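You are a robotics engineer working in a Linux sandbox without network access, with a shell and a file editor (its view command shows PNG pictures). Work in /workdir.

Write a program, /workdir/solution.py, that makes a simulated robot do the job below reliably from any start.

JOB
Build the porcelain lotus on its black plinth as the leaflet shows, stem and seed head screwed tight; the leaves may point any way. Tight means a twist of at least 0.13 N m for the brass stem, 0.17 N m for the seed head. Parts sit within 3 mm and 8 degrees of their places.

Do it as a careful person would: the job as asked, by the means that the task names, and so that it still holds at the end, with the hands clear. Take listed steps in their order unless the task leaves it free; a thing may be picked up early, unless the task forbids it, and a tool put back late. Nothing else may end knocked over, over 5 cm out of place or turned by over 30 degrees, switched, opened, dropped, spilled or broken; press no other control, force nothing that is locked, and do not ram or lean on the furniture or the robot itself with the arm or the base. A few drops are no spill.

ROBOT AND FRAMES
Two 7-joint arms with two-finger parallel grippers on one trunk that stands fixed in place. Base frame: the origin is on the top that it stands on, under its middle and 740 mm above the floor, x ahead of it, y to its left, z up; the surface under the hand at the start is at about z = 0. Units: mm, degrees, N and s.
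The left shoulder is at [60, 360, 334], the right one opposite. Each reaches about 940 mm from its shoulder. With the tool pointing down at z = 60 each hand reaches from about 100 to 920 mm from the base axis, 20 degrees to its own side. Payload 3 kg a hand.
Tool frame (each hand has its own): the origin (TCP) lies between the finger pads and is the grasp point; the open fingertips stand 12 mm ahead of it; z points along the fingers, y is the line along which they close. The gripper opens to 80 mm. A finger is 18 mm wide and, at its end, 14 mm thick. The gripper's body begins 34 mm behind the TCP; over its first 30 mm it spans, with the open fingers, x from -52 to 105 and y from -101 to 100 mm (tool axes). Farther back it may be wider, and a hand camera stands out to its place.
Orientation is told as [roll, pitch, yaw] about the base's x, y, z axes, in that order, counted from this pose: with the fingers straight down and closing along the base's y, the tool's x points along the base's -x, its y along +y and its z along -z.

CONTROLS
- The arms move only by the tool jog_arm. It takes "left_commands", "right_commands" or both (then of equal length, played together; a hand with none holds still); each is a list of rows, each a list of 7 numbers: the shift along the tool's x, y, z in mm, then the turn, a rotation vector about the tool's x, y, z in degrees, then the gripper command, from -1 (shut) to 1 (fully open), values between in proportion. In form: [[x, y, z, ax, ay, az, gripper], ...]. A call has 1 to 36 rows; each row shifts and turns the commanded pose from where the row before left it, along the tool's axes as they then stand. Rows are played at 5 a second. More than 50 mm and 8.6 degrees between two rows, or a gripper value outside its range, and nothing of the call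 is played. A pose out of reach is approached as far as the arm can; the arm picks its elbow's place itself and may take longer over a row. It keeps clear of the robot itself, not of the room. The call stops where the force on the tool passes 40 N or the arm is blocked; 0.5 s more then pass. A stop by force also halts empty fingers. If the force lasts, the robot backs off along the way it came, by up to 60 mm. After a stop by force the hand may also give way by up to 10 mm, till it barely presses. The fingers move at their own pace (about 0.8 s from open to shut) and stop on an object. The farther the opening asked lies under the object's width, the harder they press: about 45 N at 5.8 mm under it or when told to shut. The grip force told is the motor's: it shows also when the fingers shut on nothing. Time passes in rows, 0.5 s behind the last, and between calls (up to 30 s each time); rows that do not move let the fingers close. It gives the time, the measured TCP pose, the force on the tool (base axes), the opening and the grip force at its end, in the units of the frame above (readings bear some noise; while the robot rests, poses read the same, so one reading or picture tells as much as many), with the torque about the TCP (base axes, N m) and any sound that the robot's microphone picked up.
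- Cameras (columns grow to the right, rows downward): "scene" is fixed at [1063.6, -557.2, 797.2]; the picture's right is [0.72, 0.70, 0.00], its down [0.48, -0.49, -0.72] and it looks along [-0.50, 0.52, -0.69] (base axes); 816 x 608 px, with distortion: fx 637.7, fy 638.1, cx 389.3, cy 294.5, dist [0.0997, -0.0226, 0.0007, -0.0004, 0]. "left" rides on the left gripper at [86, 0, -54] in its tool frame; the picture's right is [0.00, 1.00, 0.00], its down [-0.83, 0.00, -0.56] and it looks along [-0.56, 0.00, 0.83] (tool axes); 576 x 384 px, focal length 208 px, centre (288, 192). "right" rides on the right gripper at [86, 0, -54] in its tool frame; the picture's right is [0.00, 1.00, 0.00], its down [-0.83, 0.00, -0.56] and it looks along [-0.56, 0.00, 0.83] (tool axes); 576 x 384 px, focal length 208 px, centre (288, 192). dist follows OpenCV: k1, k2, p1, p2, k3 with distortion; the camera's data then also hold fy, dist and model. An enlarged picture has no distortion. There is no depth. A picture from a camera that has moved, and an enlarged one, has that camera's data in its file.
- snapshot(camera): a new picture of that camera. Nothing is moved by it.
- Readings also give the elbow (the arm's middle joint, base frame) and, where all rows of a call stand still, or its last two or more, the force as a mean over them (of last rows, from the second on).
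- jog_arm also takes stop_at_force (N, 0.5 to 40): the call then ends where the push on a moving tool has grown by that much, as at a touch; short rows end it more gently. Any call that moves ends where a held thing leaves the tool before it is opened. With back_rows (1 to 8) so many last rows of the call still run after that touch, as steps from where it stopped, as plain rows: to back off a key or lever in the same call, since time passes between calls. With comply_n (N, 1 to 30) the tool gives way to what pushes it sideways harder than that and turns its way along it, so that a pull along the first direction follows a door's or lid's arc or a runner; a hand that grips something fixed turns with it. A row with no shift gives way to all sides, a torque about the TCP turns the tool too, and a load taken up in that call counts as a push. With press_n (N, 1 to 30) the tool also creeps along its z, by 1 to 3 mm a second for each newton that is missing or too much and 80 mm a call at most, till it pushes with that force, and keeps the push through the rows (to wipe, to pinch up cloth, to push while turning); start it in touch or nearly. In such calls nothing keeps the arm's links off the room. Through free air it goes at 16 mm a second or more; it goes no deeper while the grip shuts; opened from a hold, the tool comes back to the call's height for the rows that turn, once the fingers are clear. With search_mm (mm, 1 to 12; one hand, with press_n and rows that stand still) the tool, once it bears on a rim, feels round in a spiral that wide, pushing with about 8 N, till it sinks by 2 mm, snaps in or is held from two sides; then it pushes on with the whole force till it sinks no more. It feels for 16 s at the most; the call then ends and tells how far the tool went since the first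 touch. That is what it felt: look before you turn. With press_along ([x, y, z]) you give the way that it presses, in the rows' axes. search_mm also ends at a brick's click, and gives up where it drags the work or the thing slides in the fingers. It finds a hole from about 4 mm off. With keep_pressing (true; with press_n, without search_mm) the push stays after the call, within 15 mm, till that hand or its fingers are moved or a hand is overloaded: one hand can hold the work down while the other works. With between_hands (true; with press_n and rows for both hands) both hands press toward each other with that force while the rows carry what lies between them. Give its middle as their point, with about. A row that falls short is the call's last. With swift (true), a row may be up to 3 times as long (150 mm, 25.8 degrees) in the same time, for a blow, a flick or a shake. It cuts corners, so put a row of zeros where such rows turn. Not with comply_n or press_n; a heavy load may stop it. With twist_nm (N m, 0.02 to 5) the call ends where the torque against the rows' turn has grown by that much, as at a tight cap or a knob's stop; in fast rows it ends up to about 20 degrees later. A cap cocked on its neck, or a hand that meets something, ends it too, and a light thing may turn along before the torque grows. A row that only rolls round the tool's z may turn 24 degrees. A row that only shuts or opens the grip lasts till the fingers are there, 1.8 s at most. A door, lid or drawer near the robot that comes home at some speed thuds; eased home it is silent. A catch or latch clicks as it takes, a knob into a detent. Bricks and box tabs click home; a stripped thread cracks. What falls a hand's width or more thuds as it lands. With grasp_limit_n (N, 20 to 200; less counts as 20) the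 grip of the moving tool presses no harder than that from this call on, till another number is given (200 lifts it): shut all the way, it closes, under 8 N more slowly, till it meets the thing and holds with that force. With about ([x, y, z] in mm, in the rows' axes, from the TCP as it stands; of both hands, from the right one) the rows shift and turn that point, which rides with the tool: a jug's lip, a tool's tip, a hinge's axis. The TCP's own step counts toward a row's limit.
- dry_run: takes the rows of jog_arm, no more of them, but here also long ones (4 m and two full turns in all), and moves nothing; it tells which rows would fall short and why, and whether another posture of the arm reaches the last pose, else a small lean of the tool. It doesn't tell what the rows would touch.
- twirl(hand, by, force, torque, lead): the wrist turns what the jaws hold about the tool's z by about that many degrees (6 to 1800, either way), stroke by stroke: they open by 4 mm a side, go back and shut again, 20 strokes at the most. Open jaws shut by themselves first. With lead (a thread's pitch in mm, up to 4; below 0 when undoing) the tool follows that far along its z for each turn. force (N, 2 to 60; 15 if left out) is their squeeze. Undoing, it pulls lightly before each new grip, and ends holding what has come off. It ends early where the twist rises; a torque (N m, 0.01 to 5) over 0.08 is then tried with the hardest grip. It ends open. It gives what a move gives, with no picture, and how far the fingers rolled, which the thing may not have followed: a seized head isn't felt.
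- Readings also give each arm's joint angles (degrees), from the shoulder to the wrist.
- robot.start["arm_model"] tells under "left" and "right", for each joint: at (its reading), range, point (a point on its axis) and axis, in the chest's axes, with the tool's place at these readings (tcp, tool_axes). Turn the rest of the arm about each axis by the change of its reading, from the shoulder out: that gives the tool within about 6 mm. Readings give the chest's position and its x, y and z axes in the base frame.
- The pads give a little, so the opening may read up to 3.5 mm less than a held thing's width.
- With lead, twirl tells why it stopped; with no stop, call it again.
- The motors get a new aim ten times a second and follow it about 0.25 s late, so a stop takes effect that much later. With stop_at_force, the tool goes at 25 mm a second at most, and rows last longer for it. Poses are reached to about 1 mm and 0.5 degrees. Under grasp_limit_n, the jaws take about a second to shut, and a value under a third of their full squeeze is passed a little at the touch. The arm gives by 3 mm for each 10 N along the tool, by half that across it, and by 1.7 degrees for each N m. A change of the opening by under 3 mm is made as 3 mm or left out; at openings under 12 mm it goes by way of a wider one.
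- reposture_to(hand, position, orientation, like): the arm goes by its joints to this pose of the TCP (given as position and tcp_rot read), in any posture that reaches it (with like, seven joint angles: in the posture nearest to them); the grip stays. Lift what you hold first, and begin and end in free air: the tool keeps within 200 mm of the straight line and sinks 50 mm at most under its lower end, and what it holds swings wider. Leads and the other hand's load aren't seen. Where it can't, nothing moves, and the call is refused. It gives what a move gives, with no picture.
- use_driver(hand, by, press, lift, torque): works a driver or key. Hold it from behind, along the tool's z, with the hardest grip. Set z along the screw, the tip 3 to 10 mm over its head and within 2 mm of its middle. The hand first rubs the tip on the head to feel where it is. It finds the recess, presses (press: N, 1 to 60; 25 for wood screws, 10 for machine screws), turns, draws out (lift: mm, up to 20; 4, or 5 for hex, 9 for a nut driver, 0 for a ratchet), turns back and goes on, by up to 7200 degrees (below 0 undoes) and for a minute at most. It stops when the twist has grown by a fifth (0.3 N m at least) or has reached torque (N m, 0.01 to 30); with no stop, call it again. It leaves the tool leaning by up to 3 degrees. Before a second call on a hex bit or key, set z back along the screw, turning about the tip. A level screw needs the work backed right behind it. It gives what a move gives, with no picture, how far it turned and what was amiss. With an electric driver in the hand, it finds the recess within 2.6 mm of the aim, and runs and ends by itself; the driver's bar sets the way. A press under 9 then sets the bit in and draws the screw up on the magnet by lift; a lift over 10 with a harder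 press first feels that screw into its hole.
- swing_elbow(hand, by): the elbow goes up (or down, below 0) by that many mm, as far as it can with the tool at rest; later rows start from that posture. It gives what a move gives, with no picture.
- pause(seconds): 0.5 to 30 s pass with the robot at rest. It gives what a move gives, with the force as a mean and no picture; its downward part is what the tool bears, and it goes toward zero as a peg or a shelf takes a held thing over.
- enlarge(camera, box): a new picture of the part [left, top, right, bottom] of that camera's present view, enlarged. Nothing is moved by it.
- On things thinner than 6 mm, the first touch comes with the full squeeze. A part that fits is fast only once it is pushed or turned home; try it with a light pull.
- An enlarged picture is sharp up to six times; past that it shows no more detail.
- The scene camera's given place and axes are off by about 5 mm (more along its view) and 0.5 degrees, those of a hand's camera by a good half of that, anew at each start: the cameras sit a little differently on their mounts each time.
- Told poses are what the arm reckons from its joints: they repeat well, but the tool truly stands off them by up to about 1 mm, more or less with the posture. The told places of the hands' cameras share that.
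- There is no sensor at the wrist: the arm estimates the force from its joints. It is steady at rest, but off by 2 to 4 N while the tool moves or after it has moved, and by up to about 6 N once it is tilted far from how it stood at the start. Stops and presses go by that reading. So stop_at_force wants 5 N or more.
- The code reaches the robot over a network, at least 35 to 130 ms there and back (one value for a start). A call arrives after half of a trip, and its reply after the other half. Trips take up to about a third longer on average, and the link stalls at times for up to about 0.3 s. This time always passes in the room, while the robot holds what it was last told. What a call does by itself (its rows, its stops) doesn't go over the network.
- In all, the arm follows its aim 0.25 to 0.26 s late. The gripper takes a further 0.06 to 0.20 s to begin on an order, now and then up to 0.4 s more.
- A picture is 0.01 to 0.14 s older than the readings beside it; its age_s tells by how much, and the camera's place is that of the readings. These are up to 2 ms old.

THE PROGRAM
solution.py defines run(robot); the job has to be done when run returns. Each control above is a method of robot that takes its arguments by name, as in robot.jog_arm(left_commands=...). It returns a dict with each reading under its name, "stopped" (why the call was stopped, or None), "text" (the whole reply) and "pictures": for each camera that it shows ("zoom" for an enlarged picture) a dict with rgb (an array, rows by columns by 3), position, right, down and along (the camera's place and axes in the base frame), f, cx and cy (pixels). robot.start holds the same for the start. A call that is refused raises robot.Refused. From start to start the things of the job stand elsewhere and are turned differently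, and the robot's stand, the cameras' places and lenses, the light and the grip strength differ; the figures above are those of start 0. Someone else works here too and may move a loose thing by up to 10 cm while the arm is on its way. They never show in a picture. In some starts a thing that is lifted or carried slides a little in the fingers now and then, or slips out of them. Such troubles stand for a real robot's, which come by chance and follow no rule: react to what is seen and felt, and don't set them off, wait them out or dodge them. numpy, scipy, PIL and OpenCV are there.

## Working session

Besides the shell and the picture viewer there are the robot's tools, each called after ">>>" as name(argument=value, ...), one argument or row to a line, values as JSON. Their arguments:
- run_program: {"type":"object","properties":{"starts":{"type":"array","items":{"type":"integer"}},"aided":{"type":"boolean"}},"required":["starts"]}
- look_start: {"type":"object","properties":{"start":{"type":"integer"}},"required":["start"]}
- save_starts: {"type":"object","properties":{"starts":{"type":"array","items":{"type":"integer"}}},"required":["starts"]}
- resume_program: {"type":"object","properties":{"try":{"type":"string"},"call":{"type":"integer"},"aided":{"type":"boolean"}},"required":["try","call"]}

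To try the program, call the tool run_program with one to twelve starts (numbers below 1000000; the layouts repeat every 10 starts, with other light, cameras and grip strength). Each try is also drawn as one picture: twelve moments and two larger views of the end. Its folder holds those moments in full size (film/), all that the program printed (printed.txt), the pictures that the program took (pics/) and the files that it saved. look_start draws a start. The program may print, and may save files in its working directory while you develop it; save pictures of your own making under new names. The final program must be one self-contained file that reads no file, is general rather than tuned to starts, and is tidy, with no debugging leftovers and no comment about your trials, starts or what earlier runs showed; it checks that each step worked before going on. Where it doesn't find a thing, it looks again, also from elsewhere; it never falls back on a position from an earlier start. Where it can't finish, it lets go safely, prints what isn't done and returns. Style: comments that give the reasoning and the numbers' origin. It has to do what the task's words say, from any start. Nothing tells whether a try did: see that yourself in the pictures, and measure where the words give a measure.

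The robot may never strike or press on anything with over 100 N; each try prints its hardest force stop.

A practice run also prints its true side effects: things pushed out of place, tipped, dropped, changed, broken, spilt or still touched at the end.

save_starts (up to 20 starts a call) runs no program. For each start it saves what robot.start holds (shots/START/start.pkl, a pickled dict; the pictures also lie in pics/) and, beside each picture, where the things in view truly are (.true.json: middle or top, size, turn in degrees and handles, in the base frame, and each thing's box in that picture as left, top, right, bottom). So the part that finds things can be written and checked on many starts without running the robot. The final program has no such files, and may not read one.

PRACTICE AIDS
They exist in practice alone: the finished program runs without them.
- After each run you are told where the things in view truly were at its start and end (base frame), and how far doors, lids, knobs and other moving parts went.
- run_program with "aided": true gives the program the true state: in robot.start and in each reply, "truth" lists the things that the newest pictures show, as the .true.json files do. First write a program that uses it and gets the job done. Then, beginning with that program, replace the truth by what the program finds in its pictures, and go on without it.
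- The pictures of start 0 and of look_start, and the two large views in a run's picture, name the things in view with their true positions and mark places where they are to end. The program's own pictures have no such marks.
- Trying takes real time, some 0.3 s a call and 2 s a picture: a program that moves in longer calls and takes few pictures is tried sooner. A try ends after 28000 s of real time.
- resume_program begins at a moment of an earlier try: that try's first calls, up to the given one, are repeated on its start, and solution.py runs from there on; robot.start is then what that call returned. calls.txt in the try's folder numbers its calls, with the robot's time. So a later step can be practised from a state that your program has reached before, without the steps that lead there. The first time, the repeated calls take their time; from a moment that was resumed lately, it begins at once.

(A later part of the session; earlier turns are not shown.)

```bash
cd /workdir/work; sed -n 245,275p src/job.py; cat src/hand.py
```

```text
            yaw += wrap(self.wanted_yaw(kind) - hand.held.moved(0, hand.upright(yaw)).yaw, kind.period)
        return hand.upright(yaw)

    def sight_post(self, hand):
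        """The foot of the upright through the stud or the stem's tip, as this hand sees it."""
        shape, base = (TIP, PLINTH_TOP * UP) if self.stack else (STUD, 0 * UP)
        view = hand.zoom(self.plinth.place + base + shape[0, 2] * UP, 22)
        places = self.plinth.place + base + grid(steps(8, 0.8), steps(8, 0.8), [0])
        place, axes = refine(shape, [view], *best_pose(shape, [view], places, LEVEL, 0.7), FLAT, reaches=(1, 1, 0.6, 0.4))
        if scores(shape, [view], place[None], LEVEL, 0.3)[0] > SURE:
            return place - base

    def approach(self, hand, top):
        """Looks at the post from 60 mm aside, where the held part does not hide it, then hovers over it."""
        for lookout in LOOKOUTS:
            R = self.threading_axes(hand)
            yaw = hand.split(R)[0]
            aside, steep = self.plinth.place + 60 * heading(yaw), attitude(yaw, np.clip(hand.pitch_needed, 0, 40))
            over = top + 12 + 12 * (hand.held.kind is STEM)         # which may have slid a long way
            hand.move((aloft(aside), steep), (aside + over * UP - R @ hand.held.place, steep), step=35)
            post = self.sight_post(hand)
            if post is not None:
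                self.plinth.place = post
                hand.look_in_hand()
                R = self.threading_axes(hand)
                hand.move((post + (top + 12) * UP - R @ hand.held.place, R))
                return
            hand.rise()         # the plinth may have been moved
            hand.move((np.array([500, 330 * hand.side, TRAVEL + 60]), steep))
            self.other(hand).to_lookout(lookout)
            self.find_plinth(self.other(hand), self.other(hand).survey())


# ---------------------------------------------------------------- a hand with its camera

class Setback(Exception):
    """A step did not work."""


class OutOfReach(Setback):
    """A straight move ran into the arm's own limits."""


def hand_points(opening):
    """Points that fill the hand (tool frame), from boxes measured on its pictures."""
    w = opening / 2
    boxes = [((-9, 9), (w, w + 14), (-10, 9)), ((-9, 9), (w + 4, w + 28), (-35, -10)),      # finger
             ((-18, 18), (0, 101), (-107, -35)), ((-52, -18), (0, 17), (-81, -44)),         # palm, box on its back
             ((-40, 40), (0, 40), (-200, -107)), ((80, 108), (0, 13), (-80, -50))]          # wrist, camera
    stalk = np.linspace([29, 0, -88], [80, 0, -67], 20)
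    half = np.vstack([stalk] + [grid(*[np.linspace(a, b, int((b - a) / 6) + 2) for a, b in box]) for box in boxes])
    return np.vstack([half, half * [1, -1, 1]])


TRAVEL = 255.0      # TCP height that carries any part over the stem's tip (211) and the stem over any part
LOOKOUTS = [(500, 330, 470, 22), (400, 330, 430, 34), (600, 330, 380, 16), (480, 520, 400, 22), (480, 150, 400, 22)]


def aloft(point):
    return point + max(TRAVEL - point[2], 0) * UP


class Hand(Arm):
    """A lookout is a camera place (x, y on the hand's own side, z) and the hand's pitch. The
    first one shows that whole side of the table and is out of the other hand's way."""

    def __init__(self, robot, name):
        super().__init__(robot, name)
        self.mount = np.zeros(6)
        self.held = self.source = None      # the part in the tool's frame; the grasp that picked it up
        self.outward = np.zeros(3)          # the way out from under the flower
        told = View(robot.start['pictures'][name], self.mount)
        self.lens_place, self.lens_axes = self.R.T @ (told.eye - self.p), self.R.T @ told.axes
        self.f, self.centre = told.f, told.centre

    def play(self, rows, **options):
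        complete = super().play(rows, **options)
        if self.held and (self.width < 3 or 'left the tool' in (self.reply['stopped'] or '')):
            kind, self.held = self.held.kind, None
            raise Setback(f'the {kind.name} slipped out')
        return complete

    def move(self, *poses, **options):
        """As go, but it has to arrive. After a press, or with the arm folded up, a call may end short."""
        for _ in range(3):
            if not self.go(*poses, **options) and 'force' in self.reply['stopped']:
                break
            if np.linalg.norm(self.p - poses[-1][0]) < 4:
                return
            if not self.reply['stopped']:
                poses = poses[-1:]
        if 'out of reach' in self.reply['text']:
            raise OutOfReach(f'the {self.name} arm is at its limits')
        raise Setback(f'the {self.name} hand did not get through: {self.reply["stopped"]}')

    def escape(self, *poses, **options):
        """As move, on the way up and out. An arm that is too folded up for that goes by its joints."""
        try:
            self.move(*poses, **options)
        except OutOfReach:
            if self.p[2] < 110:     # it may sink by 50 mm on the way, and parts stand up to 53 mm high
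                raise
            self.unwind()

    def unwind(self):
        """To the first lookout, in a posture like that of the start."""
        x, y, z, pitch = LOOKOUTS[0]
        place = self.camera_at(np.array([x, y * self.side, z]), pitch)[0]
        self.read(self.robot.reposture_to(hand=self.name, position=place.tolist(), orientation=[0, pitch, 0], like=self.easy_joints))

    def camera_at(self, place, pitch):
        R = attitude(0, pitch)
        return place - R @ self.lens_place, R

    def to_lookout(self, lookout=LOOKOUTS[0]):
        x, y, z, pitch = lookout
        pose = self.camera_at(np.array([x, y * self.side, z]), pitch)
        if np.linalg.norm(pose[0] - self.p) > 5:
            self.opening = 80.0
            self.escape(pose)
        if lookout is LOOKOUTS[0] and abs(self.joints[2]) > 45:     # the elbow has strayed; the forearm would sweep low
            self.unwind()

    def picture(self, box=None):
        """The camera's picture, whole or enlarged. Its told place gives the tool's pose anew."""
        time.sleep(0.4)         # the arm still creeps when a move returns
        if box is None:
            picture = self.robot.snapshot(camera=self.name)['pictures'][self.name]
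        else:
            picture = self.robot.enlarge(camera=self.name, box=[int(v) for v in box])['pictures']['zoom']
        self.R = np.column_stack([picture['right'], picture['down'], picture['along']]) @ self.lens_axes.T
        self.p = picture['position'] - self.R @ self.lens_place
        return picture

    def calibrate(self):
        for lookout in LOOKOUTS:
            self.to_lookout(lookout)
            self.mount, score = mount_error(self.picture([144, 192, 432, 384]), self.p, self.R, self.opening)
            if score > 0.6:
                return
        raise Setback(f'the {self.name} camera does not show its fingers')

    def survey(self):
        return Survey(View(self.picture(), self.mount))

    def zoom(self, points, margin):
        """An enlarged view of these points and so many mm around them."""
        around = np.reshape(points, (-1, 1, 3)) + margin * np.vstack([np.eye(3), -np.eye(3)])
        q = ((around.reshape(-1, 3) - self.p) @ self.R - self.lens_place) @ self.lens_axes - self.mount[:3]
        pixels = self.centre + self.f * q[:, :2] / np.maximum(q[:, 2:], 1)
        low, high = pixels.min(0), pixels.max(0)
        half = np.clip(np.ceil(max((high - low) / [6, 4])), 16, 96) * np.array([3, 2])      # from 1 to 6 times
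        middle = np.clip(np.round((low + high) / 2), half, [576, 384] - half)
        return View(self.picture([*(middle - half), *(middle + half)]), self.mount)

    def stereo(self, points, margin):
        """Two views from 140 mm apart, with the fingers at travelling height. The arm cannot fold
        to bring the camera nearer than x = 340, so from there it looks back."""
        x, y, z = points.mean(0)
        views, pitch = [], np.interp(x, [290, 390], [45, 20])
        for dy in (70, -70) if self.p[1] > y else (-70, 70):
            self.move(self.camera_at(np.array([max(x - 50, 340), y + dy, max(TRAVEL + 95, z + 210)]), pitch))
            views.append(self.zoom(points, margin))
        return views

    def come_down(self, p, R, outward=np.zeros(3)):
        """From travelling height to this pose, straight down at `outward` from it and then inward."""
        self.move((aloft(p + outward), R))
        self.outward = outward
        self.move((p + outward, R), (p, R), step=25)

    def rise(self):
        """Up to travelling height."""
        clear, self.outward = self.p + self.outward, np.zeros(3)
        if self.p[2] < TRAVEL - 5:
            self.escape((clear, self.R), (aloft(clear), self.R))

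    def let_go(self, gap=8):
        """Opens by this much and draws back along the fingers."""
        self.held = None
        self.grip(self.width + gap)
        self.escape((self.p - 40 * self.R[:, 2], self.R), step=25)
        self.rise()

    def swivel(self, centre, degrees, advance=0.0):
        """Turns clockwise (from above) about the upright through centre, sinking by advance."""
        fractions = np.linspace(0, 1, int(abs(degrees) / 7.5) + 2)[1:]
        return self.go(*[(centre + turn(UP, -f * degrees) @ (self.p - centre) - f * advance * UP,
                          turn(UP, -f * degrees) @ self.R) for f in fractions])

    def look_in_hand(self):
        """Finds how the held part sits now: it may have slid or turned between the pads."""
        kind = self.held.kind
        shown = Part(LEAF_HUB if kind in LEAVES else kind, self.held.place, self.held.axes)     # the palm hides the blade
        view = self.zoom(shown.moved(self.p, self.R).points, 8)
        was = shown.moved(self.p, self.R)
        score, part = stem_in_hand(view, was, self.p, self.R) if kind is STEM else part_in_hand(view, was, self.R)
        if score < 0.75 * SURE:        # the hand hides some of it
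            raise Setback(f'the {kind.name} cannot be made out in the hand')
        self.held = Part(kind, part.place, part.axes).seen_from(self.p, self.R)

    def look_at(self, near):
        """The stem or the seed head between the open fingers. The stem's thread would mislead the
        fit from here, so it is left out, and the stem's height is taken as given."""
        kind, view = ROD if near.kind is STEM else near.kind, self.zoom(near.points, 8)
        places = near.place + grid(steps(9, 1), steps(9, 1), [0])[:, None]
        place, axes = best_pose(kind.shape[::2], [view], places, spins(kind.period, 4), 1.2)
        part = Part(kind, *refine(kind.shape, [view], place, axes, *((FLAT, ()) if kind is ROD else (np.eye(3), UP))))
        if part.score([view]) < SURE:
            raise Setback(f'the {kind.name} is no longer where it was')
        return Part(near.kind, part.place, part.axes)

    @property
    def pitch_needed(self):
        """The hand's pitch at which the held part stands upright."""
        return np.degrees(np.arctan2(self.held.axes[0, 2], -self.held.axes[2, 2]))

    def upright(self, yaw):
        """Tool axes near this yaw that hold the part upright."""
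        axis = self.held.axes[:, 2]
        if axis[2] < -np.cos(np.radians(1.5)):      # within what the fit can tell
            return attitude(yaw)
        R = attitude(yaw, self.pitch_needed)
        return righting(R @ axis, UP) @ R
```

```bash
cd /workdir/work; cat src/motion.py src/vision.py
```

```text
import time
from dataclasses import dataclass
from itertools import product

import numpy as np
import cv2
from scipy.spatial.transform import Rotation

UP = np.array([0.0, 0.0, 1.0])
DOWNWARD = np.diag([-1.0, 1.0, -1.0])       # the tool's axes at roll = pitch = yaw = 0


def turn(axis, degrees):
    return Rotation.from_rotvec(np.radians(degrees) * np.asarray(axis, float)).as_matrix()


def heading(degrees):
    """The level unit vector at this angle from the base's x."""
    return np.array([np.cos(np.radians(degrees)), np.sin(np.radians(degrees)), 0.0])


def wrap(angle, period=360.0):
    return (angle + period / 2) % period - period / 2


def righting(a, b):
    """The least rotation that turns direction a into direction b."""
    axis = np.cross(a, b)
    return turn(axis / (np.linalg.norm(axis) + 1e-12), np.degrees(np.arctan2(np.linalg.norm(axis), a @ b)))


def attitude(yaw, pitch=0.0):
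    """Tool axes. With pitch > 0 the hand comes in from heading(yaw), camera on top."""
    return turn(UP, yaw) @ turn([0, 1, 0], pitch) @ DOWNWARD


class Arm:
    def __init__(self, robot, name):
        self.robot, self.name = robot, name
        self.side = 1 if name == 'left' else -1
        self.shoulder = np.array([60, 360 * self.side, 334])
        self.opening = 80.0
        self.read(robot.start)
        self.easy_joints = self.joints

    def read(self, reply):
        self.reply = reply
        self.p = np.array(reply[self.name + '_position'], float)
        self.R = Rotation.from_euler('xyz', reply[self.name + '_tcp_rot'], degrees=True).as_matrix() @ DOWNWARD
        self.width, self.joints = reply[self.name + '_width'], list(reply[self.name + '_joint angles'])

    def wrists(self, places, R):
        """The wrist's centre lies 207 mm behind the TCP and 88 mm from the tool's axis, toward the shoulder."""
        behind = places - 207 * R[:, 2]
        across = (self.shoulder - behind) @ R[:, :2] @ R[:, :2].T
        return behind + 88 * across / np.linalg.norm(across, axis=-1, keepdims=True)

    def commands(self, rows):
        return {self.name + '_commands': [[float(v) for v in (*row, self.opening / 40 - 1)] for row in rows]}

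    def play(self, rows, **options):
        """Plays rows of shift and turn; tells whether all of them ran."""
        for i in range(0, len(rows), 36):
            self.read(self.robot.jog_arm(**self.commands(rows[i:i + 36]), **options))
            if self.reply['stopped']:
                return False
        return True

    def split(self, R):
        """Yaw and lean of the tool. The yaw is counted within the last joint's range, whose
        middle lies about 75 degrees toward the other arm."""
        x, y, z, w = Rotation.from_matrix(R @ DOWNWARD).as_quat()
        middle = -75 * self.side
        yaw = middle + wrap(2 * np.degrees(np.arctan2(z, w)) - middle)
        return yaw, Rotation.from_matrix(turn(UP, -yaw) @ R @ DOWNWARD).as_rotvec(degrees=True)

    def rows(self, poses, step, swing):
        """Straight lines through the poses (position, axes), at most `step` mm and `swing` degrees a row."""
        rows, p, R = [], self.p, self.R
        for goal_p, goal_R in poses:
            start, (yaw0, lean0), (yaw1, lean1) = p, self.split(R), self.split(goal_R)
            veer = abs(np.cross(lean0, lean1)[2]) * np.pi / 360     # a lean that changes its way adds to the yaw
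            angle = np.hypot(abs(yaw1 - yaw0) + veer, np.linalg.norm(lean1 - lean0))
            count = int(max(np.linalg.norm(goal_p - start) / step, angle / swing)) + 1
            for f in np.arange(1, count + 1) / count:
                next_p = start + f * (goal_p - start)
                next_R = turn(UP, yaw0 + f * (yaw1 - yaw0)) @ turn(lean0 + f * (lean1 - lean0), 1) @ DOWNWARD
                rows.append([*(R.T @ (next_p - p)), *Rotation.from_matrix(R.T @ next_R).as_rotvec(degrees=True)])
                p, R = next_p, next_R
        return rows

    def go(self, *poses, step=45.0, **options):
        return self.play(self.rows(poses, step, 8), **options)

    def reaches(self, *poses):
        return 'every row is in reach' in self.robot.dry_run(**self.commands(self.rows(poses, 120, 24)))['text']

    def settle(self, p, R):
        """A long move ends about 1 mm off; short ones take most of that away."""
        for _ in range(3):
            if not self.go((p, R)):
                return False
            if np.linalg.norm(self.p - p) < 0.45:
                break
        return True

    def grip(self, opening, **options):
        self.opening = float(np.clip(opening, 0, 80))
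        self.play([[0] * 6], **options)

    def roll(self, degrees, advance=0.0):
        """Turns about the tool's z (clockwise from above) while advancing along it."""
        count = int(abs(degrees) / 23.5) + 1
        return self.play([[0, 0, advance / count, 0, 0, degrees / count]] * count)


# ---------------------------------------------------------------- pictures and edge fitting

class View:
    """One picture of a hand camera, its told place corrected by the camera's mount error."""

    def __init__(self, picture, mount):
        axes = np.column_stack([picture['right'], picture['down'], picture['along']])
        self.eye = np.array(picture['position'], float) + axes @ mount[:3]
        self.axes = axes @ turn(mount[3:], 1)
        self.f, self.centre = picture['f'], np.array([picture['cx'], picture['cy']]) - 0.5
        self.rgb = np.float32(picture['rgb'])
        self.even = cv2.GaussianBlur(self.rgb, (0, 0), 1.0) / (np.median(self.rgb) + 30)
        self.fields = {}

    def project(self, points):
        q = (points - self.eye) @ self.axes
        return self.centre + self.f * q[..., :2] / np.maximum(q[..., 2:], 1.0)

    def onto(self, pixels, z):
        """Where the rays through these pixels meet the height z."""
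        flat = (np.asarray(pixels, float) - self.centre) / self.f
        rays = flat @ self.axes[:, :2].T + self.axes[:, 2]
        return self.eye + rays * (np.asarray(z, float) - self.eye[2])[..., None] / rays[..., 2:]

    def pixels_per_mm(self, point):
        return self.f / max((point - self.eye) @ self.axes[:, 2], 1.0)

    def inside(self, pixels):
        return np.all((pixels > 1) & (pixels < np.array(self.rgb.shape[1::-1]) - 2), axis=-1)

    def sample(self, image, pixels):
        flat = np.float32(pixels).reshape(-1, pixels.shape[-2], 2)
        values = cv2.remap(image, flat, None, cv2.INTER_LINEAR, borderMode=cv2.BORDER_REPLICATE)
        return values.reshape(pixels.shape[:-1] + image.shape[2:])

    def edge_field(self, blur):
        """Products of the colour gradient (xx, xy, yy), scaled so that a step reads the same
        at any blur."""
        if blur not in self.fields:
            soft = cv2.GaussianBlur(self.even, (0, 0), blur)
            gx, gy = (cv2.Sobel(soft, cv2.CV_32F, *d) * np.hypot(blur, 1.5) / 3.2 for d in ((1, 0), (0, 1)))
            self.fields[blur] = np.dstack([(a * b).sum(2) for a, b in ((gx, gx), (gx, gy), (gy, gy))])
        return self.fields[blur]


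# A shape is an array with one row for each edge point: place, tangent, the normals of the two
# faces that meet there, and a radius. A row with a radius lies on the part's axis and stands
# for the outline of a cylinder, which depends on where it is seen from.

def curve(points, face_a=0.0, face_b=0.0, radius=0.0):
    rows = np.zeros((len(points), 13))
    tangents = np.gradient(points, axis=0)
    rows[:, :3], rows[:, 3:6] = points, tangents / np.linalg.norm(tangents, axis=1, keepdims=True)
    rows[:, 6:9], rows[:, 9:12], rows[:, 12] = face_a, face_b, radius
    return rows


def line(a, b, count, *more):
    return curve(np.linspace(a, b, count + 2, dtype=float)[1:-1], *more)


def circle(radius, z, cap=1, side=0, count=24, x=0.0, y=0.0):
    """A rim, seen if its cap (facing up, or down for -1) or its side is."""
    angles = np.arange(-1, count + 1) * 2 * np.pi / count
    out = np.column_stack([np.cos(angles), np.sin(angles), 0 * angles])
    return curve(out * radius + [x, y, z], cap * UP, side * out + cap * UP * (side == 0))[1:-1]


def flanks(radius, low, high, count):
    return np.vstack([line(low * UP, high * UP, count, 0, 0, r) for r in (radius, -radius)])


def trace(shape, view, places, turns):
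    """Pixels, unit normals and visibility of the shape's points, for many poses at once."""
    sight = np.einsum('nji,nj->ni', turns, view.eye - places)[:, None] - shape[:, :3]
    across = np.stack([-sight[..., 1], sight[..., 0], 0 * sight[..., 0]], -1)
    local = shape[:, :3] + shape[:, 12:] * across / (np.linalg.norm(across, axis=-1, keepdims=True) + 1e-9)
    points = places[:, None] + local @ turns.transpose(0, 2, 1)
    pixels = view.project(points)
    along = view.project(points + shape[:, 3:6] @ turns.transpose(0, 2, 1)) - pixels
    normals = along[..., ::-1] * [1, -1] / (np.linalg.norm(along, axis=-1, keepdims=True) + 1e-9)
    facing = np.maximum((sight * shape[:, 6:9]).sum(-1), (sight * shape[:, 9:12]).sum(-1)) >= 0
    return pixels, normals, facing


def scores(shape, views, places, turns, slack):
    """For each pose, the share of its edge points that have an edge within about `slack` mm."""
    total = 0.0
    for view in views:
        pixels, n, facing = trace(shape, view, places, turns)
        blur = round(max(0.6 * slack * view.pixels_per_mm(places[0]), 1.0))
        xx, xy, yy = np.moveaxis(view.sample(view.edge_field(blur), pixels), -1, 0)
        across = xx * n[..., 0] ** 2 + 2 * xy * n[..., 0] * n[..., 1] + yy * n[..., 1] ** 2
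        step = np.sqrt(np.maximum(across - 2 * (xx + yy - across), 0))     # only edges that run our way
        total += (step / (step + 0.12) * facing * view.inside(pixels)).sum(1) / facing.sum(1)
    return total / len(views)


def nearest_edges(view, pixels, normals, reach):
    """Offset along each normal (pixels) to the best edge within reach, and its weight."""
    offsets = np.arange(-np.ceil(reach) - 2, np.ceil(reach) + 3)
    strips = view.sample(view.even, pixels[:, None] + offsets[:, None] * normals[:, None])
    slope = np.linalg.norm(strips[:, 2:] - strips[:, :-2], axis=2)
    before, middle, after = slope[:, :-2], slope[:, 1:-1], slope[:, 2:]
    merit = middle * ((middle >= before) & (middle >= after)) * np.exp(-(offsets[2:-2] / reach) ** 2)
    best = np.arange(len(pixels)), merit.argmax(1)
    peak = 0.5 * (after - before)[best] / ((2 * middle - before - after)[best] + 1e-6)
    return offsets[2:-2][best[1]] + np.clip(peak, -0.5, 0.5), (merit[best] / (merit[best] + 0.08)) ** 2


def descend(traces, count, stiffness, reaches):
    """Robust Gauss-Newton fit of `count` parameters to the nearest edges. traces(x) gives, for
    rows x of parameters, (view, pixels per mm, pixels, normals, visibility) of each view."""
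    x = np.zeros(count)
    for reach in reaches:
        matrix, vector = np.diag(stiffness * np.ones(count)), -stiffness * x
        for view, scale, pixels, normals, facing in traces(x + np.vstack([0 * x, 0.1 * np.eye(count)])):
            offsets, weights = nearest_edges(view, pixels[0], normals[0], max(reach * scale, 2.0))
            offsets = offsets / scale
            weights *= facing[0] * view.inside(pixels[0]) / (1 + (2.5 * offsets / reach) ** 2)
            slopes = ((pixels[1:] - pixels[0]) * normals[0]).sum(-1) / (0.1 * scale)
            matrix, vector = matrix + (slopes * weights) @ slopes.T, vector + slopes @ (weights * offsets)
        x = x + np.linalg.solve(matrix, vector)
    return x


def refine(shape, views, place, axes, shifts, spins=(), reaches=(2, 2, 1.5, 1, 1, 0.6, 0.6)):
    """Fits a pose, letting it shift along `shifts` and turn about `spins` (base frame)."""
    shifts, spins = np.reshape(shifts, (-1, 3)), np.reshape(spins, (-1, 3))

    def poses(x):
        return place + x[:, :len(shifts)] @ shifts, turn(x[:, len(shifts):] @ spins, 1) @ axes

    def traces(x):
        return [(view, view.pixels_per_mm(place), *trace(shape, view, *poses(x))) for view in views]

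    places, turns = poses(descend(traces, len(shifts) + len(spins), 1e-3, reaches)[None])
    return places[0], turns[0]


def pad_edges(opening):
    """Edges of the black finger pads (tool frame) that a hand camera sees: the tip, the two
    seams with the white finger, and the far lower edge."""
    edges = [([8.75, 2, 8.5], [8.75, 8.7, 8.5], 8), ([8.75, 9.75, 7.5], [8.75, 9.75, -7], 12),
             ([6.7, 7.45, -8], [-7.7, 7.45, -8], 10), ([-8.75, 2, -6.75], [-8.75, 6.4, -6.75], 6)]
    return np.vstack([line(*((np.array([a, b]) + [0, opening / 2, 0]) * [1, side, 1]), count)
                      for a, b, count in edges for side in (1, -1)])


def mount_error(picture, tool_place, tool_axes, opening):
    """How far the camera truly sits from its told place (shift, turn; its own axes), from where
    its picture shows the pads. Only the roll of the turn can be told from them."""
    view, shape = View(picture, np.zeros(6)), pad_edges(opening)
    shifts = grid(steps(9, 1), steps(9, 1), steps(15, 1.5)) @ view.axes.T
    place, axes = best_pose(shape, [view], tool_place + shifts, tool_axes[None], 0.9)
    place, axes = refine(shape, [view], place, axes, np.eye(3), view.axes[:, 2], (1.5, 1, 1, 0.5, 0.5))
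    back = tool_axes @ axes.T
    eye = tool_place + back @ (view.eye - place)
    error = np.r_[(eye - view.eye) @ view.axes, Rotation.from_matrix(back).as_rotvec(degrees=True) @ view.axes]
    return error, scores(shape, [view], place[None], axes[None], 0.2)[0]
```

```bash
cd /workdir/work; cat src/parts.py
```

```text
# ---------------------------------------------------------------- the parts
# Sizes are in mm, measured on the parts. A part's origin is the middle of its underside, z runs
# along its bore, and x points to a petal's tip or to the leaf's blade.

def hub(height):
    """An 18 mm hub with a 9 mm bore; both edges lie 1 mm down, under their chamfers."""
    return np.vstack([circle(4.5, height - 1), circle(9.15, height - 1, side=1)])


def barrel(height):
    """A hub that stands free, so that its whole outside shows."""
    return np.vstack([hub(height), circle(9.15, 1, cap=-1, side=1), circle(4.5, 1, cap=-1), flanks(9.15, 1, height - 1, 6)])


def petals(count, radius, height, inward, downward, breadth=1.0):
    """The rim from each tip toward the next notch; it falls inward and downward as a parabola."""
    s = np.linspace(0, 1, 9)
    r, z = radius - inward[0] * s - inward[1] * s ** 2, height - downward[0] * s - downward[1] * s ** 2
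    angles = [(k + way * breadth * s / 2) * 2 * np.pi / count for k in range(count) for way in (1, -1)]
    return np.vstack([curve(np.column_stack([r * np.cos(a), r * np.sin(a), z]))[1:-1] for a in angles])


def blade(middle, radius):
    stalk = [line([10, y, 7], [middle - radius, y, 7], 5) for y in (-2.5, 2.5)]
    return np.vstack([circle(radius, 11.3, count=40, x=middle), *stalk])


def block(half, height):
    """Top edges (1 mm down, as they are rounded) and foot edges of a square block."""
    return np.vstack([line(half * (heading(a) - heading(a + 90)) + z * UP,
                           half * (heading(a) + heading(a + 90)) + z * UP, 14, cap * UP, heading(a))
                      for a in (0, 90, 180, 270) for z, cap in ((height - 1, 1), (0.5, -1))])


def threaded_end(top, length):
    """An M8 end: its flat, the taper under it, and the thread down to where it stops."""
    return np.vstack([circle(3.3, top, count=16), circle(4.0, top - 2.5, count=16),
                      flanks(4.15, top - length + 2, top - 3, 4), circle(4.2, top - length, cap=-1, side=1, count=16)])


@dataclass(eq=False)
class Kind:
    name: str
    colour: tuple       # log(red / green), log(blue / green), log(green), less those of the table
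    size: float         # radius of its patch of colour, seen from above
    reach: float        # how far it extends from its axis
    top: float          # its height
    shape: np.ndarray
    height: float = 0   # what it adds to the stack
    period: float = 0   # the turn that repeats its outline; 0 if it is round


STEM_LENGTH, PLINTH_TOP, STUD_TOP = 181.0, 30.0, 41.0
FOOT = np.vstack([circle(12, 16, side=1), circle(11.7, 0.5, cap=-1, side=1), flanks(12, 0, 16, 3)])
TIP = np.vstack([threaded_end(STEM_LENGTH, 13.5), flanks(4.1, 135, STEM_LENGTH - 13, 8)])
STUD = threaded_end(STUD_TOP, STUD_TOP - PLINTH_TOP)
POD = np.vstack([circle(13.4, 26, side=1, count=32), circle(13.2, 13, cap=-1, side=1), flanks(13.2, 13, 25, 4),
                 circle(7.6, 0, cap=-1, side=1, count=16), circle(4.2, 0, cap=-1, count=12)])
HUB_TOP = np.vstack([hub(1.3), circle(5.8, 1.3), circle(8, 1.3)])      # in the hand it shows 1.3 mm too high
SEEDS = np.vstack([circle(2.1, 26.9, count=8, x=x, y=y)
                   for x, y, _ in [0 * UP] + [7.85 * heading(k * 360 / 7) for k in range(7)]])

PLINTH = Kind('plinth', (-0.16, 0.25, -0.73), 55, 78, STUD_TOP, block(55, PLINTH_TOP), period=90)
STEM = Kind('stem', (0.2, -0.45, -0.7), 12, 12, STEM_LENGTH, np.vstack([FOOT, flanks(4.1, 20, 135, 16), TIP]), 16)
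ROD = Kind('stem', STEM.colour, 12, 12, STEM_LENGTH, np.vstack([FOOT, flanks(4.1, 20, 165, 16)]), 16)
BEAD = Kind('bead', (-0.40, -0.15, -0.40), 9, 9, 18, barrel(18), 18)
LARGE_LEAF = Kind('large leaf', (-0.67, -0.04, -0.40), 38, 102, 14, np.vstack([hub(14), blade(64.3, 38.1)]), 14, 360)
SMALL_LEAF = Kind('small leaf', (-0.67, -0.04, -0.40), 27, 80, 14, np.vstack([hub(14), blade(53.2, 27.1)]), 14, 360)
LEAF_HUB = Kind("leaf's hub", LARGE_LEAF.colour, 9, 9, 14, barrel(14), 14)
SEPALS = Kind('sepal ring', (-0.32, -0.32, -0.16), 32, 36, 12,
              np.vstack([hub(12), petals(5, 35.7, 9.5, (2.6, 2.3), (0.4, 2.3), 0.62)]), 12, 72)
WIDEST = Kind('widest ring', (-0.09, 0.20, 0.06), 56, 62, 43,
              np.vstack([hub(15), petals(8, 61.7, 42.8, (5.5, 4.1), (12.8, 9.6))]), 15, 45)
WIDE = Kind('wide ring', (0.06, 0.24, -0.12), 47, 52, 39,
            np.vstack([hub(15), petals(8, 51.9, 38.6, (4.6, 3.2), (12.2, 8.7))]), 15, 45)
NARROW = Kind('narrow ring', (0.30, 0.35, -0.56), 38, 41, 32,
              np.vstack([hub(15), petals(7, 40.8, 31.6, (3.6, 1.8), (9.3, 7.4))]), 15, 360 / 7)
SMALLEST = Kind('smallest ring', (0.62, 0.52, -1.17), 27, 29, 24,
                np.vstack([hub(15), petals(6, 28.9, 23.8, (2.5, 0.4), (6.3, 5.4))]), 15, 60)
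SEED_HEAD = Kind('seed head', (-0.02, -0.66, 0.03), 13, 14, 26, np.vstack([POD, SEEDS]), 26, 360 / 7)
LEAVES, RINGS = (LARGE_LEAF, SMALL_LEAF), (WIDEST, WIDE, NARROW, SMALLEST)
BOWLS = RINGS[:3]       # wide enough for the fingers to reach the hub
KINDS = (PLINTH, STEM, BEAD, *LEAVES, SEPALS, *RINGS, SEED_HEAD)
# The ways a part can rest: its tilt, and the height of its origin over what it rests on.
RESTS = {kind: [(0, 0)] for kind in KINDS} | {STEM: [(0, 0), (92.6, 12)], BEAD: [(0, 0), (90, 9)],
                                              SEED_HEAD: [(0, 0), (71, 7.2), (90, 13.4), (180, 27)]}

WOODS = [(0, 0, 0), (0.06, 0.04, -0.5), (0.08, 0.0, -1.1), (0.22, -0.14, -0.35)]    # table, board, shade, floor
PALETTE = WOODS + sorted({kind.colour for kind in KINDS})
BOARD = 10.0                                                                         # the boards' thickness
TOPS = np.float32([0, BOARD, 0, 0] + [max(BOARD + kind.top * (kind is not STEM) for kind in KINDS if kind.colour == colour)
                                      for colour in PALETTE[len(WOODS):]])
GREENS = [PALETTE.index(kind.colour) for kind in (BEAD, LARGE_LEAF, SEPALS)]


@dataclass
class Part:
    kind: Kind
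    place: np.ndarray
    axes: np.ndarray

    @property
    def tilt(self):
        return np.degrees(np.arccos(np.clip(self.axes[2, 2], -1, 1)))

    @property
    def yaw(self):
        a = self.axes
        return np.degrees(np.arctan2(a[1, 0] - a[0, 1], a[0, 0] + a[1, 1]))

    @property
    def points(self):
        return self.place + self.kind.shape[:, :3] @ self.axes.T

    def at(self, z):
        return self.place + z * self.axes[:, 2]

    def reversed(self):
        """End for end, which to a bead is all the same."""
        return Part(self.kind, self.at(self.kind.top), self.axes @ turn([1, 0, 0], 180))

    def moved(self, p, R):
        return Part(self.kind, p + R @ self.place, R @ self.axes)

    def seen_from(self, p, R):
        return self.moved(-R.T @ p, R.T)

    def score(self, views):
        return scores(self.kind.shape, views, self.place[None], self.axes[None], 0.3)[0]


# ---------------------------------------------------------------- finding them

LEVEL, FLAT = np.eye(3)[None], np.eye(3)[:2]      # the one upright pose; the two level directions


def grid(*axes):
    return np.stack(np.meshgrid(*axes, indexing='ij'), -1).reshape(-1, len(axes)).astype(float)


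def steps(limit, step):
    return np.arange(-limit, limit + step / 2, step)


def log_colour(rgb):
    red, green, blue = np.moveaxis(np.log(rgb + 4), -1, 0)
    return np.stack([red - green, blue - green, green], -1)


def table_colour(view):
    """The bare table is the brighter half of what lies in front of the robot. Colours are told
    against it, which takes out the light's strength and the camera's cast."""
    pixels = view.project(grid(np.arange(330, 690, 8), steps(550, 8), [0]))
    colours = log_colour(view.sample(view.rgb, pixels[view.inside(pixels) & (pixels[:, 1] < FINGER_ROW)]))
    return np.median(colours[colours[:, 2] > np.percentile(colours[:, 2], 55)], axis=0)


def classify(colours):
    """Index of the nearest colour of the palette; brightness counts little, as shade changes it."""
    weights = np.float32([1, 1, 0.25])
    palette = np.float32(PALETTE) * weights
    return ((palette ** 2).sum(1) - 2 * (colours * weights) @ palette.T).argmin(-1)


def share(mask, inner, outer):
    """How much of the ring between these radii (mm) is filled, on a map of 2 mm cells."""
    r = np.hypot(*np.meshgrid(*[steps(2 * int(outer / 2), 2)] * 2))
    kernel = np.float32((r >= inner) & (r <= outer))
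    return cv2.filter2D(np.float32(mask), -1, kernel / kernel.sum())


FINGER_ROW = 244        # the open fingers begin below this row of a hand camera's whole picture


class Survey:
    """A whole picture, sorted by colour: where parts may lie, and what is in a hand's way."""

    def __init__(self, view):
        self.view, self.table = view, table_colour(view)
        self.labels = np.uint8(classify(log_colour(view.rgb) - self.table))
        self.labels[FINGER_ROW:] = 0
        self.leaflet, self.edges = self.blank_leaflet(), []
        xs, ys = np.arange(120, 720, 2), view.eye[1] + steps(420, 2)
        ys = ys[abs(ys) < 585]      # the table ends at about x = 712 and y = 600
        self.cells = grid(xs, ys, [20]).reshape(len(xs), len(ys), 3)        # at a part's mid height

    def blank_leaflet(self):
        """The leaflet is the long white patch that runs out of the picture's top. Its drawings
        would pass for parts, so it is blanked. Gives points of its foot."""
        white = cv2.morphologyEx(np.uint8(self.labels == PALETTE.index(WIDEST.colour)), cv2.MORPH_CLOSE, np.ones((3, 3)))
        for outline in cv2.findContours(white, cv2.RETR_EXTERNAL, cv2.CHAIN_APPROX_SIMPLE)[0]:
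            rim = self.view.onto(outline[:, 0], 0)
            if outline[:, 0, 1].min() == 0 and np.ptp(rim[:, 1]) > 190:
                cv2.fillConvexPoly(self.labels, cv2.convexHull(outline), 0)
                return rim[rim[:, 0] > rim[:, 0].max() - 40]

    def look_up(self, image, points):
        return cv2.remap(image, np.float32(self.view.project(points)), None, cv2.INTER_NEAREST)

    def spots(self, kind):
        """Merit and place of where such a part may be: a disc of its size full of its colour,
        with little of that colour around it."""
        if kind is STEM:
            return self.rods()
        own = np.float32(self.labels == PALETTE.index(kind.colour))
        like = np.float32(np.isin(self.labels, GREENS)) if kind is BEAD else own
        merit = (share(self.look_up((own + like) / 2, self.cells), 0, kind.size)
                 - share(self.look_up(like, self.cells), kind.size + 4, 1.2 * kind.size + 8))
        return [(merit[at], self.cells[at][None]) for at in self.peaks(merit, max(kind.size, 16))]

    def rods(self):
        """Merit and ends of thin brass lines as long as the stem, upright or lying."""
        own = np.float32(self.labels == PALETTE.index(STEM.colour))
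        lines = [(70 * UP, UP)] + [(-8 * UP, heading(a)) for a in range(0, 180, 6)]        # middle, direction
        filled = [np.mean([self.look_up(own, self.cells + middle + t * way) for t in steps(84, 21)], axis=0)
                  for middle, way in lines]
        merits = np.array([share(line, 0, 2) - share(line, 12, 16) for line in filled])
        merits[0] *= 1.3        # seen from aside, an upright line also passes for a lying one
        found = []
        for at in self.peaks(merits.max(0), 60):
            middle, way = lines[merits[:, at[0], at[1]].argmax()]
            found.append((merits.max(0)[at], self.cells[at] + middle + np.outer([-90, 90], way)))
        return found

    def peaks(self, merit, apart):
        merit, found = merit.copy(), []
        while merit.max() > 0.25 and len(found) < 5:
            found.append(np.unravel_index(merit.argmax(), merit.shape))
            merit[np.linalg.norm(self.cells - self.cells[found[-1]], axis=-1) < apart] = 0
        return found

    def note_edges(self, views, part):
        """A board may have the table's colour, but enlarged views show its straight edges."""
        middle, turns = part.at(part.kind.height / 2) * [1, 1, 0], spins(360, 3)
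        places = (middle + np.arange(11, 33.0)[:, None, None] * turns[:, :, 0]).reshape(-1, 3)
        turns = np.tile(turns, (22, 1, 1))
        merits = scores(line([0, -30, BOARD], [0, 30, BOARD], 24), views, places, turns, 1)
        self.edges = [(places[i], turns[i, :, 0]) for i in np.argsort(-merits)[:6] if merits[i] > 0.45]      # grain: 0.4

    def from_leaflet(self, points):
        """How far these points are from the leaflet, which leans back at 55 degrees."""
        if self.leaflet is None:
            return np.full(points.shape[:-1], np.inf)
        before = (points - self.leaflet[:, 0].max() * np.eye(3)[0]) @ turn([0, 1, 0], 55) @ UP
        beside = np.maximum(self.leaflet[:, 1].min() - points[..., 1], points[..., 1] - self.leaflet[:, 1].max())
        return np.where(np.minimum(before, beside) > 0, np.hypot(before, beside), np.maximum(before, beside))

    def crowding(self, points, target):
        """For each row of points, how deep they reach into things other than the target. A point
        can be inside a thing only if it shows on its patch of colour and lies under its top."""
        tops = cv2.medianBlur(TOPS[self.labels], 3)
        outline = self.view.project(np.vstack([target.points, target.points * [1, 1, 0] + BOARD * UP]))
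        own = cv2.fillConvexPoly(np.zeros_like(self.labels), cv2.convexHull(np.int32(outline)), 1)
        tops[cv2.dilate(own, np.ones((5, 5))) > 0] = 0
        depth = sum(weight * np.maximum(self.look_up(cv2.dilate(tops, np.ones((size, size))), points) - points[..., 2], 0)
                    for size, weight in ((3, 1.0), (11, 0.1)))      # touching counts more than coming close
        depth += np.maximum(14 - self.from_leaflet(points), 0)
        for place, outward in self.edges:
            depth += ((points - place) @ outward > -2) * np.maximum(BOARD + 3 - points[..., 2], 0)
        return depth.sum(-1)


def best_pose(shape, views, places, turns, slack):
    """The best of these poses; places and turns are paired as numpy broadcasts them."""
    places, turns = np.broadcast_arrays(np.asarray(places)[..., None], turns)
    places, turns = places[..., 0].reshape(-1, 3), turns.reshape(-1, 3, 3)
    best = np.concatenate([scores(shape, views, places[i:i + 2000], turns[i:i + 2000], slack)
                           for i in range(0, len(places), 2000)]).argmax()
    return places[best], turns[best]


def leanings(limit, step):
    """Rotations that lean the z axis every way, by up to `limit` degrees."""
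    leans = grid(steps(limit, step), steps(limit, step), [0])
    return turn(leans[np.linalg.norm(leans, axis=1) <= limit + 1], 1)


def spins(period, step):
    return turn(grid([0], [0], np.arange(0, max(period, 1), step)), 1)


def dark_spots(view, near, within):
    """Pixels that may be a hub's bore: much darker than the ring around them."""
    scale, grey = view.pixels_per_mm(near), view.even.sum(2)
    depth = cv2.GaussianBlur(grey, (0, 0), 6 * scale) / (cv2.GaussianBlur(grey, (0, 0), 2 * scale) + 0.15)
    rows, columns = np.nonzero((depth == cv2.dilate(depth, np.ones((15, 15)))) & (depth > 1.15))
    spots = np.column_stack([columns, rows])[np.argsort(-depth[rows, columns])]
    return spots[np.linalg.norm(spots - view.project(near), axis=1) < within * scale][:4]


def patches(mask, view, near, size):
    """The middles of the patches of about this size and place; larger ones have run together with others."""
    outlines = cv2.findContours(cv2.medianBlur(np.uint8(mask), 7), cv2.RETR_EXTERNAL, cv2.CHAIN_APPROX_SIMPLE)[0]
    radius = size * view.pixels_per_mm(near)
    moments = [cv2.moments(cv2.convexHull(outline)) for outline in outlines]
    middles = [np.array([m['m10'], m['m01']]) / m['m00'] for m in moments if 0.5 < m['m00'] / radius ** 2 < 10]
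    return [middle for middle in middles if np.linalg.norm(middle - view.project(near)) < 3.5 * radius]


def patch_middle(kind, views, near, table):
    """The middle of a small part, from its patch of colour in two views. Their told places
    disagree by a millimetre or two, too much for so small a thing, so they are moved to agree."""
    rays = {}
    for view in views:
        labels = classify(log_colour(cv2.blur(view.rgb, (5, 5))) - table)
        middles = (patches(np.isin(labels, GREENS) & (kind is BEAD), view, near, kind.size)
                   or patches(labels == PALETTE.index(kind.colour), view, near, kind.size))
        if middles:
            ray = view.onto(min(middles, key=lambda m: np.linalg.norm(m - view.project(near))), 0) - view.eye
            rays[view] = np.eye(3) - np.outer(ray, ray) / (ray @ ray)       # takes out what runs along the ray
    middle = np.linalg.solve(sum(rays.values(), 1e-3 * np.eye(3)),
                             sum((across @ view.eye for view, across in rays.items()), 1e-3 * near))
    for view, across in rays.items():
        view.eye[0] += np.clip(across @ (middle - view.eye), -1.5, 1.5)[0] * (kind is BEAD)
    return middle


def first_guesses(kind, views, spot, table):
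    """Rough poses of a loose part near this spot."""
    near = spot.mean(0)
    if kind is STEM and np.ptp(spot[:, 2]) > 0:
        places = near * [1, 1, 0] + grid(steps(42, 1.5), steps(42, 1.5), [0, BOARD, PLINTH_TOP])    # one view tells little along the rod
        yield best_pose(kind.shape, views, places, LEVEL, 1)
    elif kind is STEM:
        for foot, tip in (spot, spot[::-1]):
            axes, turns = righting(UP, tip - foot), righting(UP, tip - foot) @ leanings(12, 3)
            middles = near + grid(steps(6, 3), steps(6, 3), steps(24, 4)) @ axes.T
            yield best_pose(kind.shape[::2], views, middles[:, None] - 90 * turns[:, :, 2], turns, 2)
    elif kind in (BEAD, SEED_HEAD):
        middle = patch_middle(kind, views, near, table) * [1, 1, 0]
        for tilt, lift in RESTS[kind]:
            turns = spins(360 * (tilt % 180 > 0), 7.5) @ turn([0, 1, 0], tilt)
            places = middle + grid(steps(3, 1), steps(3, 1), [lift, BOARD + lift])[:, None]
            place, axes = best_pose(POD if kind is SEED_HEAD else kind.shape, views,
                                    places - 0.55 * kind.top * turns[:, :, 2] * [1, 1, 0], turns, 1)
            yield best_pose(kind.shape, views, place, axes @ spins(kind.period, 5), 1)
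    else:
        for pixel in dark_spots(views[0], near, kind.reach - kind.size + 25 + np.ptp(spot[:, 1]) / 2):
            tops = views[0].onto(pixel, near[2] + np.arange(-12.0, 50.0, 2.0))
            top, axes = best_pose(hub(0), views, tops[:, None], leanings(45, 15), 1.5)
            top, axes = refine(hub(0), views, top, axes, np.eye(3), axes.T[:2], (2, 1.5, 1))
            if scores(hub(0), views, top[None], axes[None], 0.5)[0] > 0.3:
                leans = leanings(27, 9 if kind in LEAVES else 4.5) @ axes
                turns = (leans[:, None] @ spins(kind.period, 3)).reshape(-1, 3, 3)
                yield best_pose(kind.shape[::2], views, top - kind.height * turns[:, :, 2], turns, 2)


def colour_fits(part, view, table):
    """Whether the part has its kind's colour. The hubs of the leaves and of the sepal ring look
    much like beads, so a bead must also stand clear of other green."""
    kind = part.kind
    if kind is STEM:
        rod = view.sample(view.rgb, view.project(np.linspace(part.at(20), part.at(170))))
        return np.mean(classify(log_colour(rod) - table) == PALETTE.index(kind.colour)) > 0.25     # the rest may gleam
    pixels = trace(kind.shape, view, part.place[None], part.axes[None])[0][0]
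    middle = view.project(part.at(9)) if kind is BEAD else pixels.mean(0)
    colours = log_colour(view.sample(view.rgb, middle + 0.85 * (pixels - middle))) - table
    seen = PALETTE[classify(np.median(colours, axis=0))]
    if kind is not BEAD:
        return seen == kind.colour
    around = part.at(9) + 20 * np.array([heading(a) for a in range(0, 360, 10)])
    green = np.isin(classify(log_colour(view.sample(view.rgb, view.project(around))) - table), GREENS)
    return seen in (BEAD.colour, SEPALS.colour) and green.mean() < 0.4


def fitted(kind, views, place, axes):
    """The part, fitted freely from this rough pose."""
    return Part(kind, *refine(kind.shape, views, place, axes, np.eye(3), axes.T[:3 if kind.period else 2]))


def rested(part, views):
    """The free fit scatters by 3 mm in height and some degrees in tilt. So the part is taken to
    stand or lie flat on the table or on a board, unless that fits clearly worse."""
    kind, axis = part.kind, part.axes[:, 2]
    tilt, lift = min(RESTS[kind], key=lambda rest: abs(rest[0] - part.tilt))
    axes = righting(axis, turn(heading(np.degrees(np.arctan2(axis[1], axis[0])) + 90), tilt) @ UP) @ part.axes
    place = part.at(kind.height) - kind.height * axes[:, 2]
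    for z in np.array([0, BOARD, PLINTH_TOP]) + lift:
        if abs(place[2] - z) < 4.5:
            place[2] = z
    flat = Part(kind, *refine(kind.shape, views, place, axes, FLAT, UP if kind.period or tilt else ()))
    slight = np.linalg.norm(axes[:, 2] - part.axes[:, 2]) * max(kind.reach, kind.top) < 3.5
    return flat if slight or flat.score(views) > part.score(views) - 0.05 else part


def recognise(kind, views, spot, table):
    """Score and pose of such a part near this spot, from two enlarged views."""
    parts = [rested(fitted(kind, views, *guess), views) for guess in first_guesses(kind, views, spot, table)]
    found = [(part.score(views), part) for part in parts if colour_fits(part, views[0], table)]
    return max(found, key=lambda pair: pair[0], default=(0, None))


def from_near_by(view, part):
    """The part in a close, slanting view. Only this tells for sure which way a bead lies."""
    kind, lying = part.kind, part.tilt > 60
    open_to_doubt = lying and kind is BEAD
    turns = spins(360 * open_to_doubt, 7.5) @ part.axes @ spins(kind.period * lying, 4)
    middles = part.at(kind.top / 2) + grid(steps(4, 1), steps(4, 1), steps(BOARD * open_to_doubt, BOARD))
    guess = best_pose(kind.shape, [view], middles[:, None] - kind.top / 2 * turns[:, :, 2], turns, 1)
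    return Part(kind, *refine(kind.shape, [view], *guess, FLAT, UP if kind.period or lying else ()))


def part_in_hand(view, was, R):
    """Score and pose of a held part, which may have slid along the pads, swung about the line
    between them, or turned. A ring's petals are modelled only to 2 mm, so they tell just its turn.
    Its hub alone gives no distance, but it lies in the pads' groove and can only slide down."""
    kind, up = was.kind, was.axes[:, 2]
    core = HUB_TOP if kind in (SEPALS, *RINGS) else kind.shape - kind.height * np.eye(13)[2]      # origin at the top
    ways = np.array([up] if kind in (SEPALS, *BOWLS) else [up, np.cross(R[:, 1], up)])
    tops = was.at(kind.height) + grid(np.arange(-9, 3.5, 0.75), steps(4.5, 0.75))[:, :len(ways)] @ ways
    fits = []
    for swings, doubt in ((steps(0, 1), 0), (steps(20, 5), 0.08)):       # swung far, a round top looks the same again
        turns = turn(np.outer(swings, R[:, 1]), 1) @ was.axes
        top, axes = best_pose(core, [view], np.unique(tops, axis=0)[:, None], turns, 0.7)
        top, axes = refine(core, [view], top, axes, ways, R[:, 1], (1, 1, 0.6, 0.6, 0.4))
        fits.append((scores(core, [view], top[None], axes[None], 0.3)[0] - doubt, top - kind.height * axes[:, 2], axes))
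    score, place, axes = max(fits, key=lambda fit: fit[0])
    if kind.period:
        place, axes = best_pose(kind.shape, [view], place, axes @ spins(kind.period, 2), 1.5)
        place, axes = refine(kind.shape, [view], place, axes, (), axes[:, 2])
    return score, Part(kind, place, axes)


def stem_in_hand(view, was, p, R):
    """The held stem. Along the fingers it lies in the pads' groove; across them it may lie anywhere.
    The camera tells its slide only to 3 mm, so a smaller change than twice that is not believed."""
    length, swings = (p - was.place) @ was.axes[:, 2], turn(np.outer(steps(8, 0.4), R[:, 1]), 1) @ was.axes
    across = abs(was.axes[:, 2] @ R[:, 2]) < 0.5
    pivot = was.at(length) if across else p
    places = pivot - (length + np.arange(-9, 33.0))[:, None, None] * swings[:, :, 2]
    slid = np.linalg.norm(best_pose(STEM.shape[::2], [view], places, swings, 1.2)[0] - pivot)
    length = slid if abs(slid - length) > 6 else length
    shape = STEM.shape - length * np.eye(13)[2]         # with its origin between the pads
    pivots = pivot + np.outer(steps(4 * across, 1), R[:, 2])[:, None]
    pivot, axes = refine(shape, [view], *best_pose(shape, [view], pivots, swings, 1), R[:, 2] if across else (), was.axes.T[:2])
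    stem = Part(STEM, pivot - length * axes[:, 2], axes)
    return stem.score([view]), stem
```

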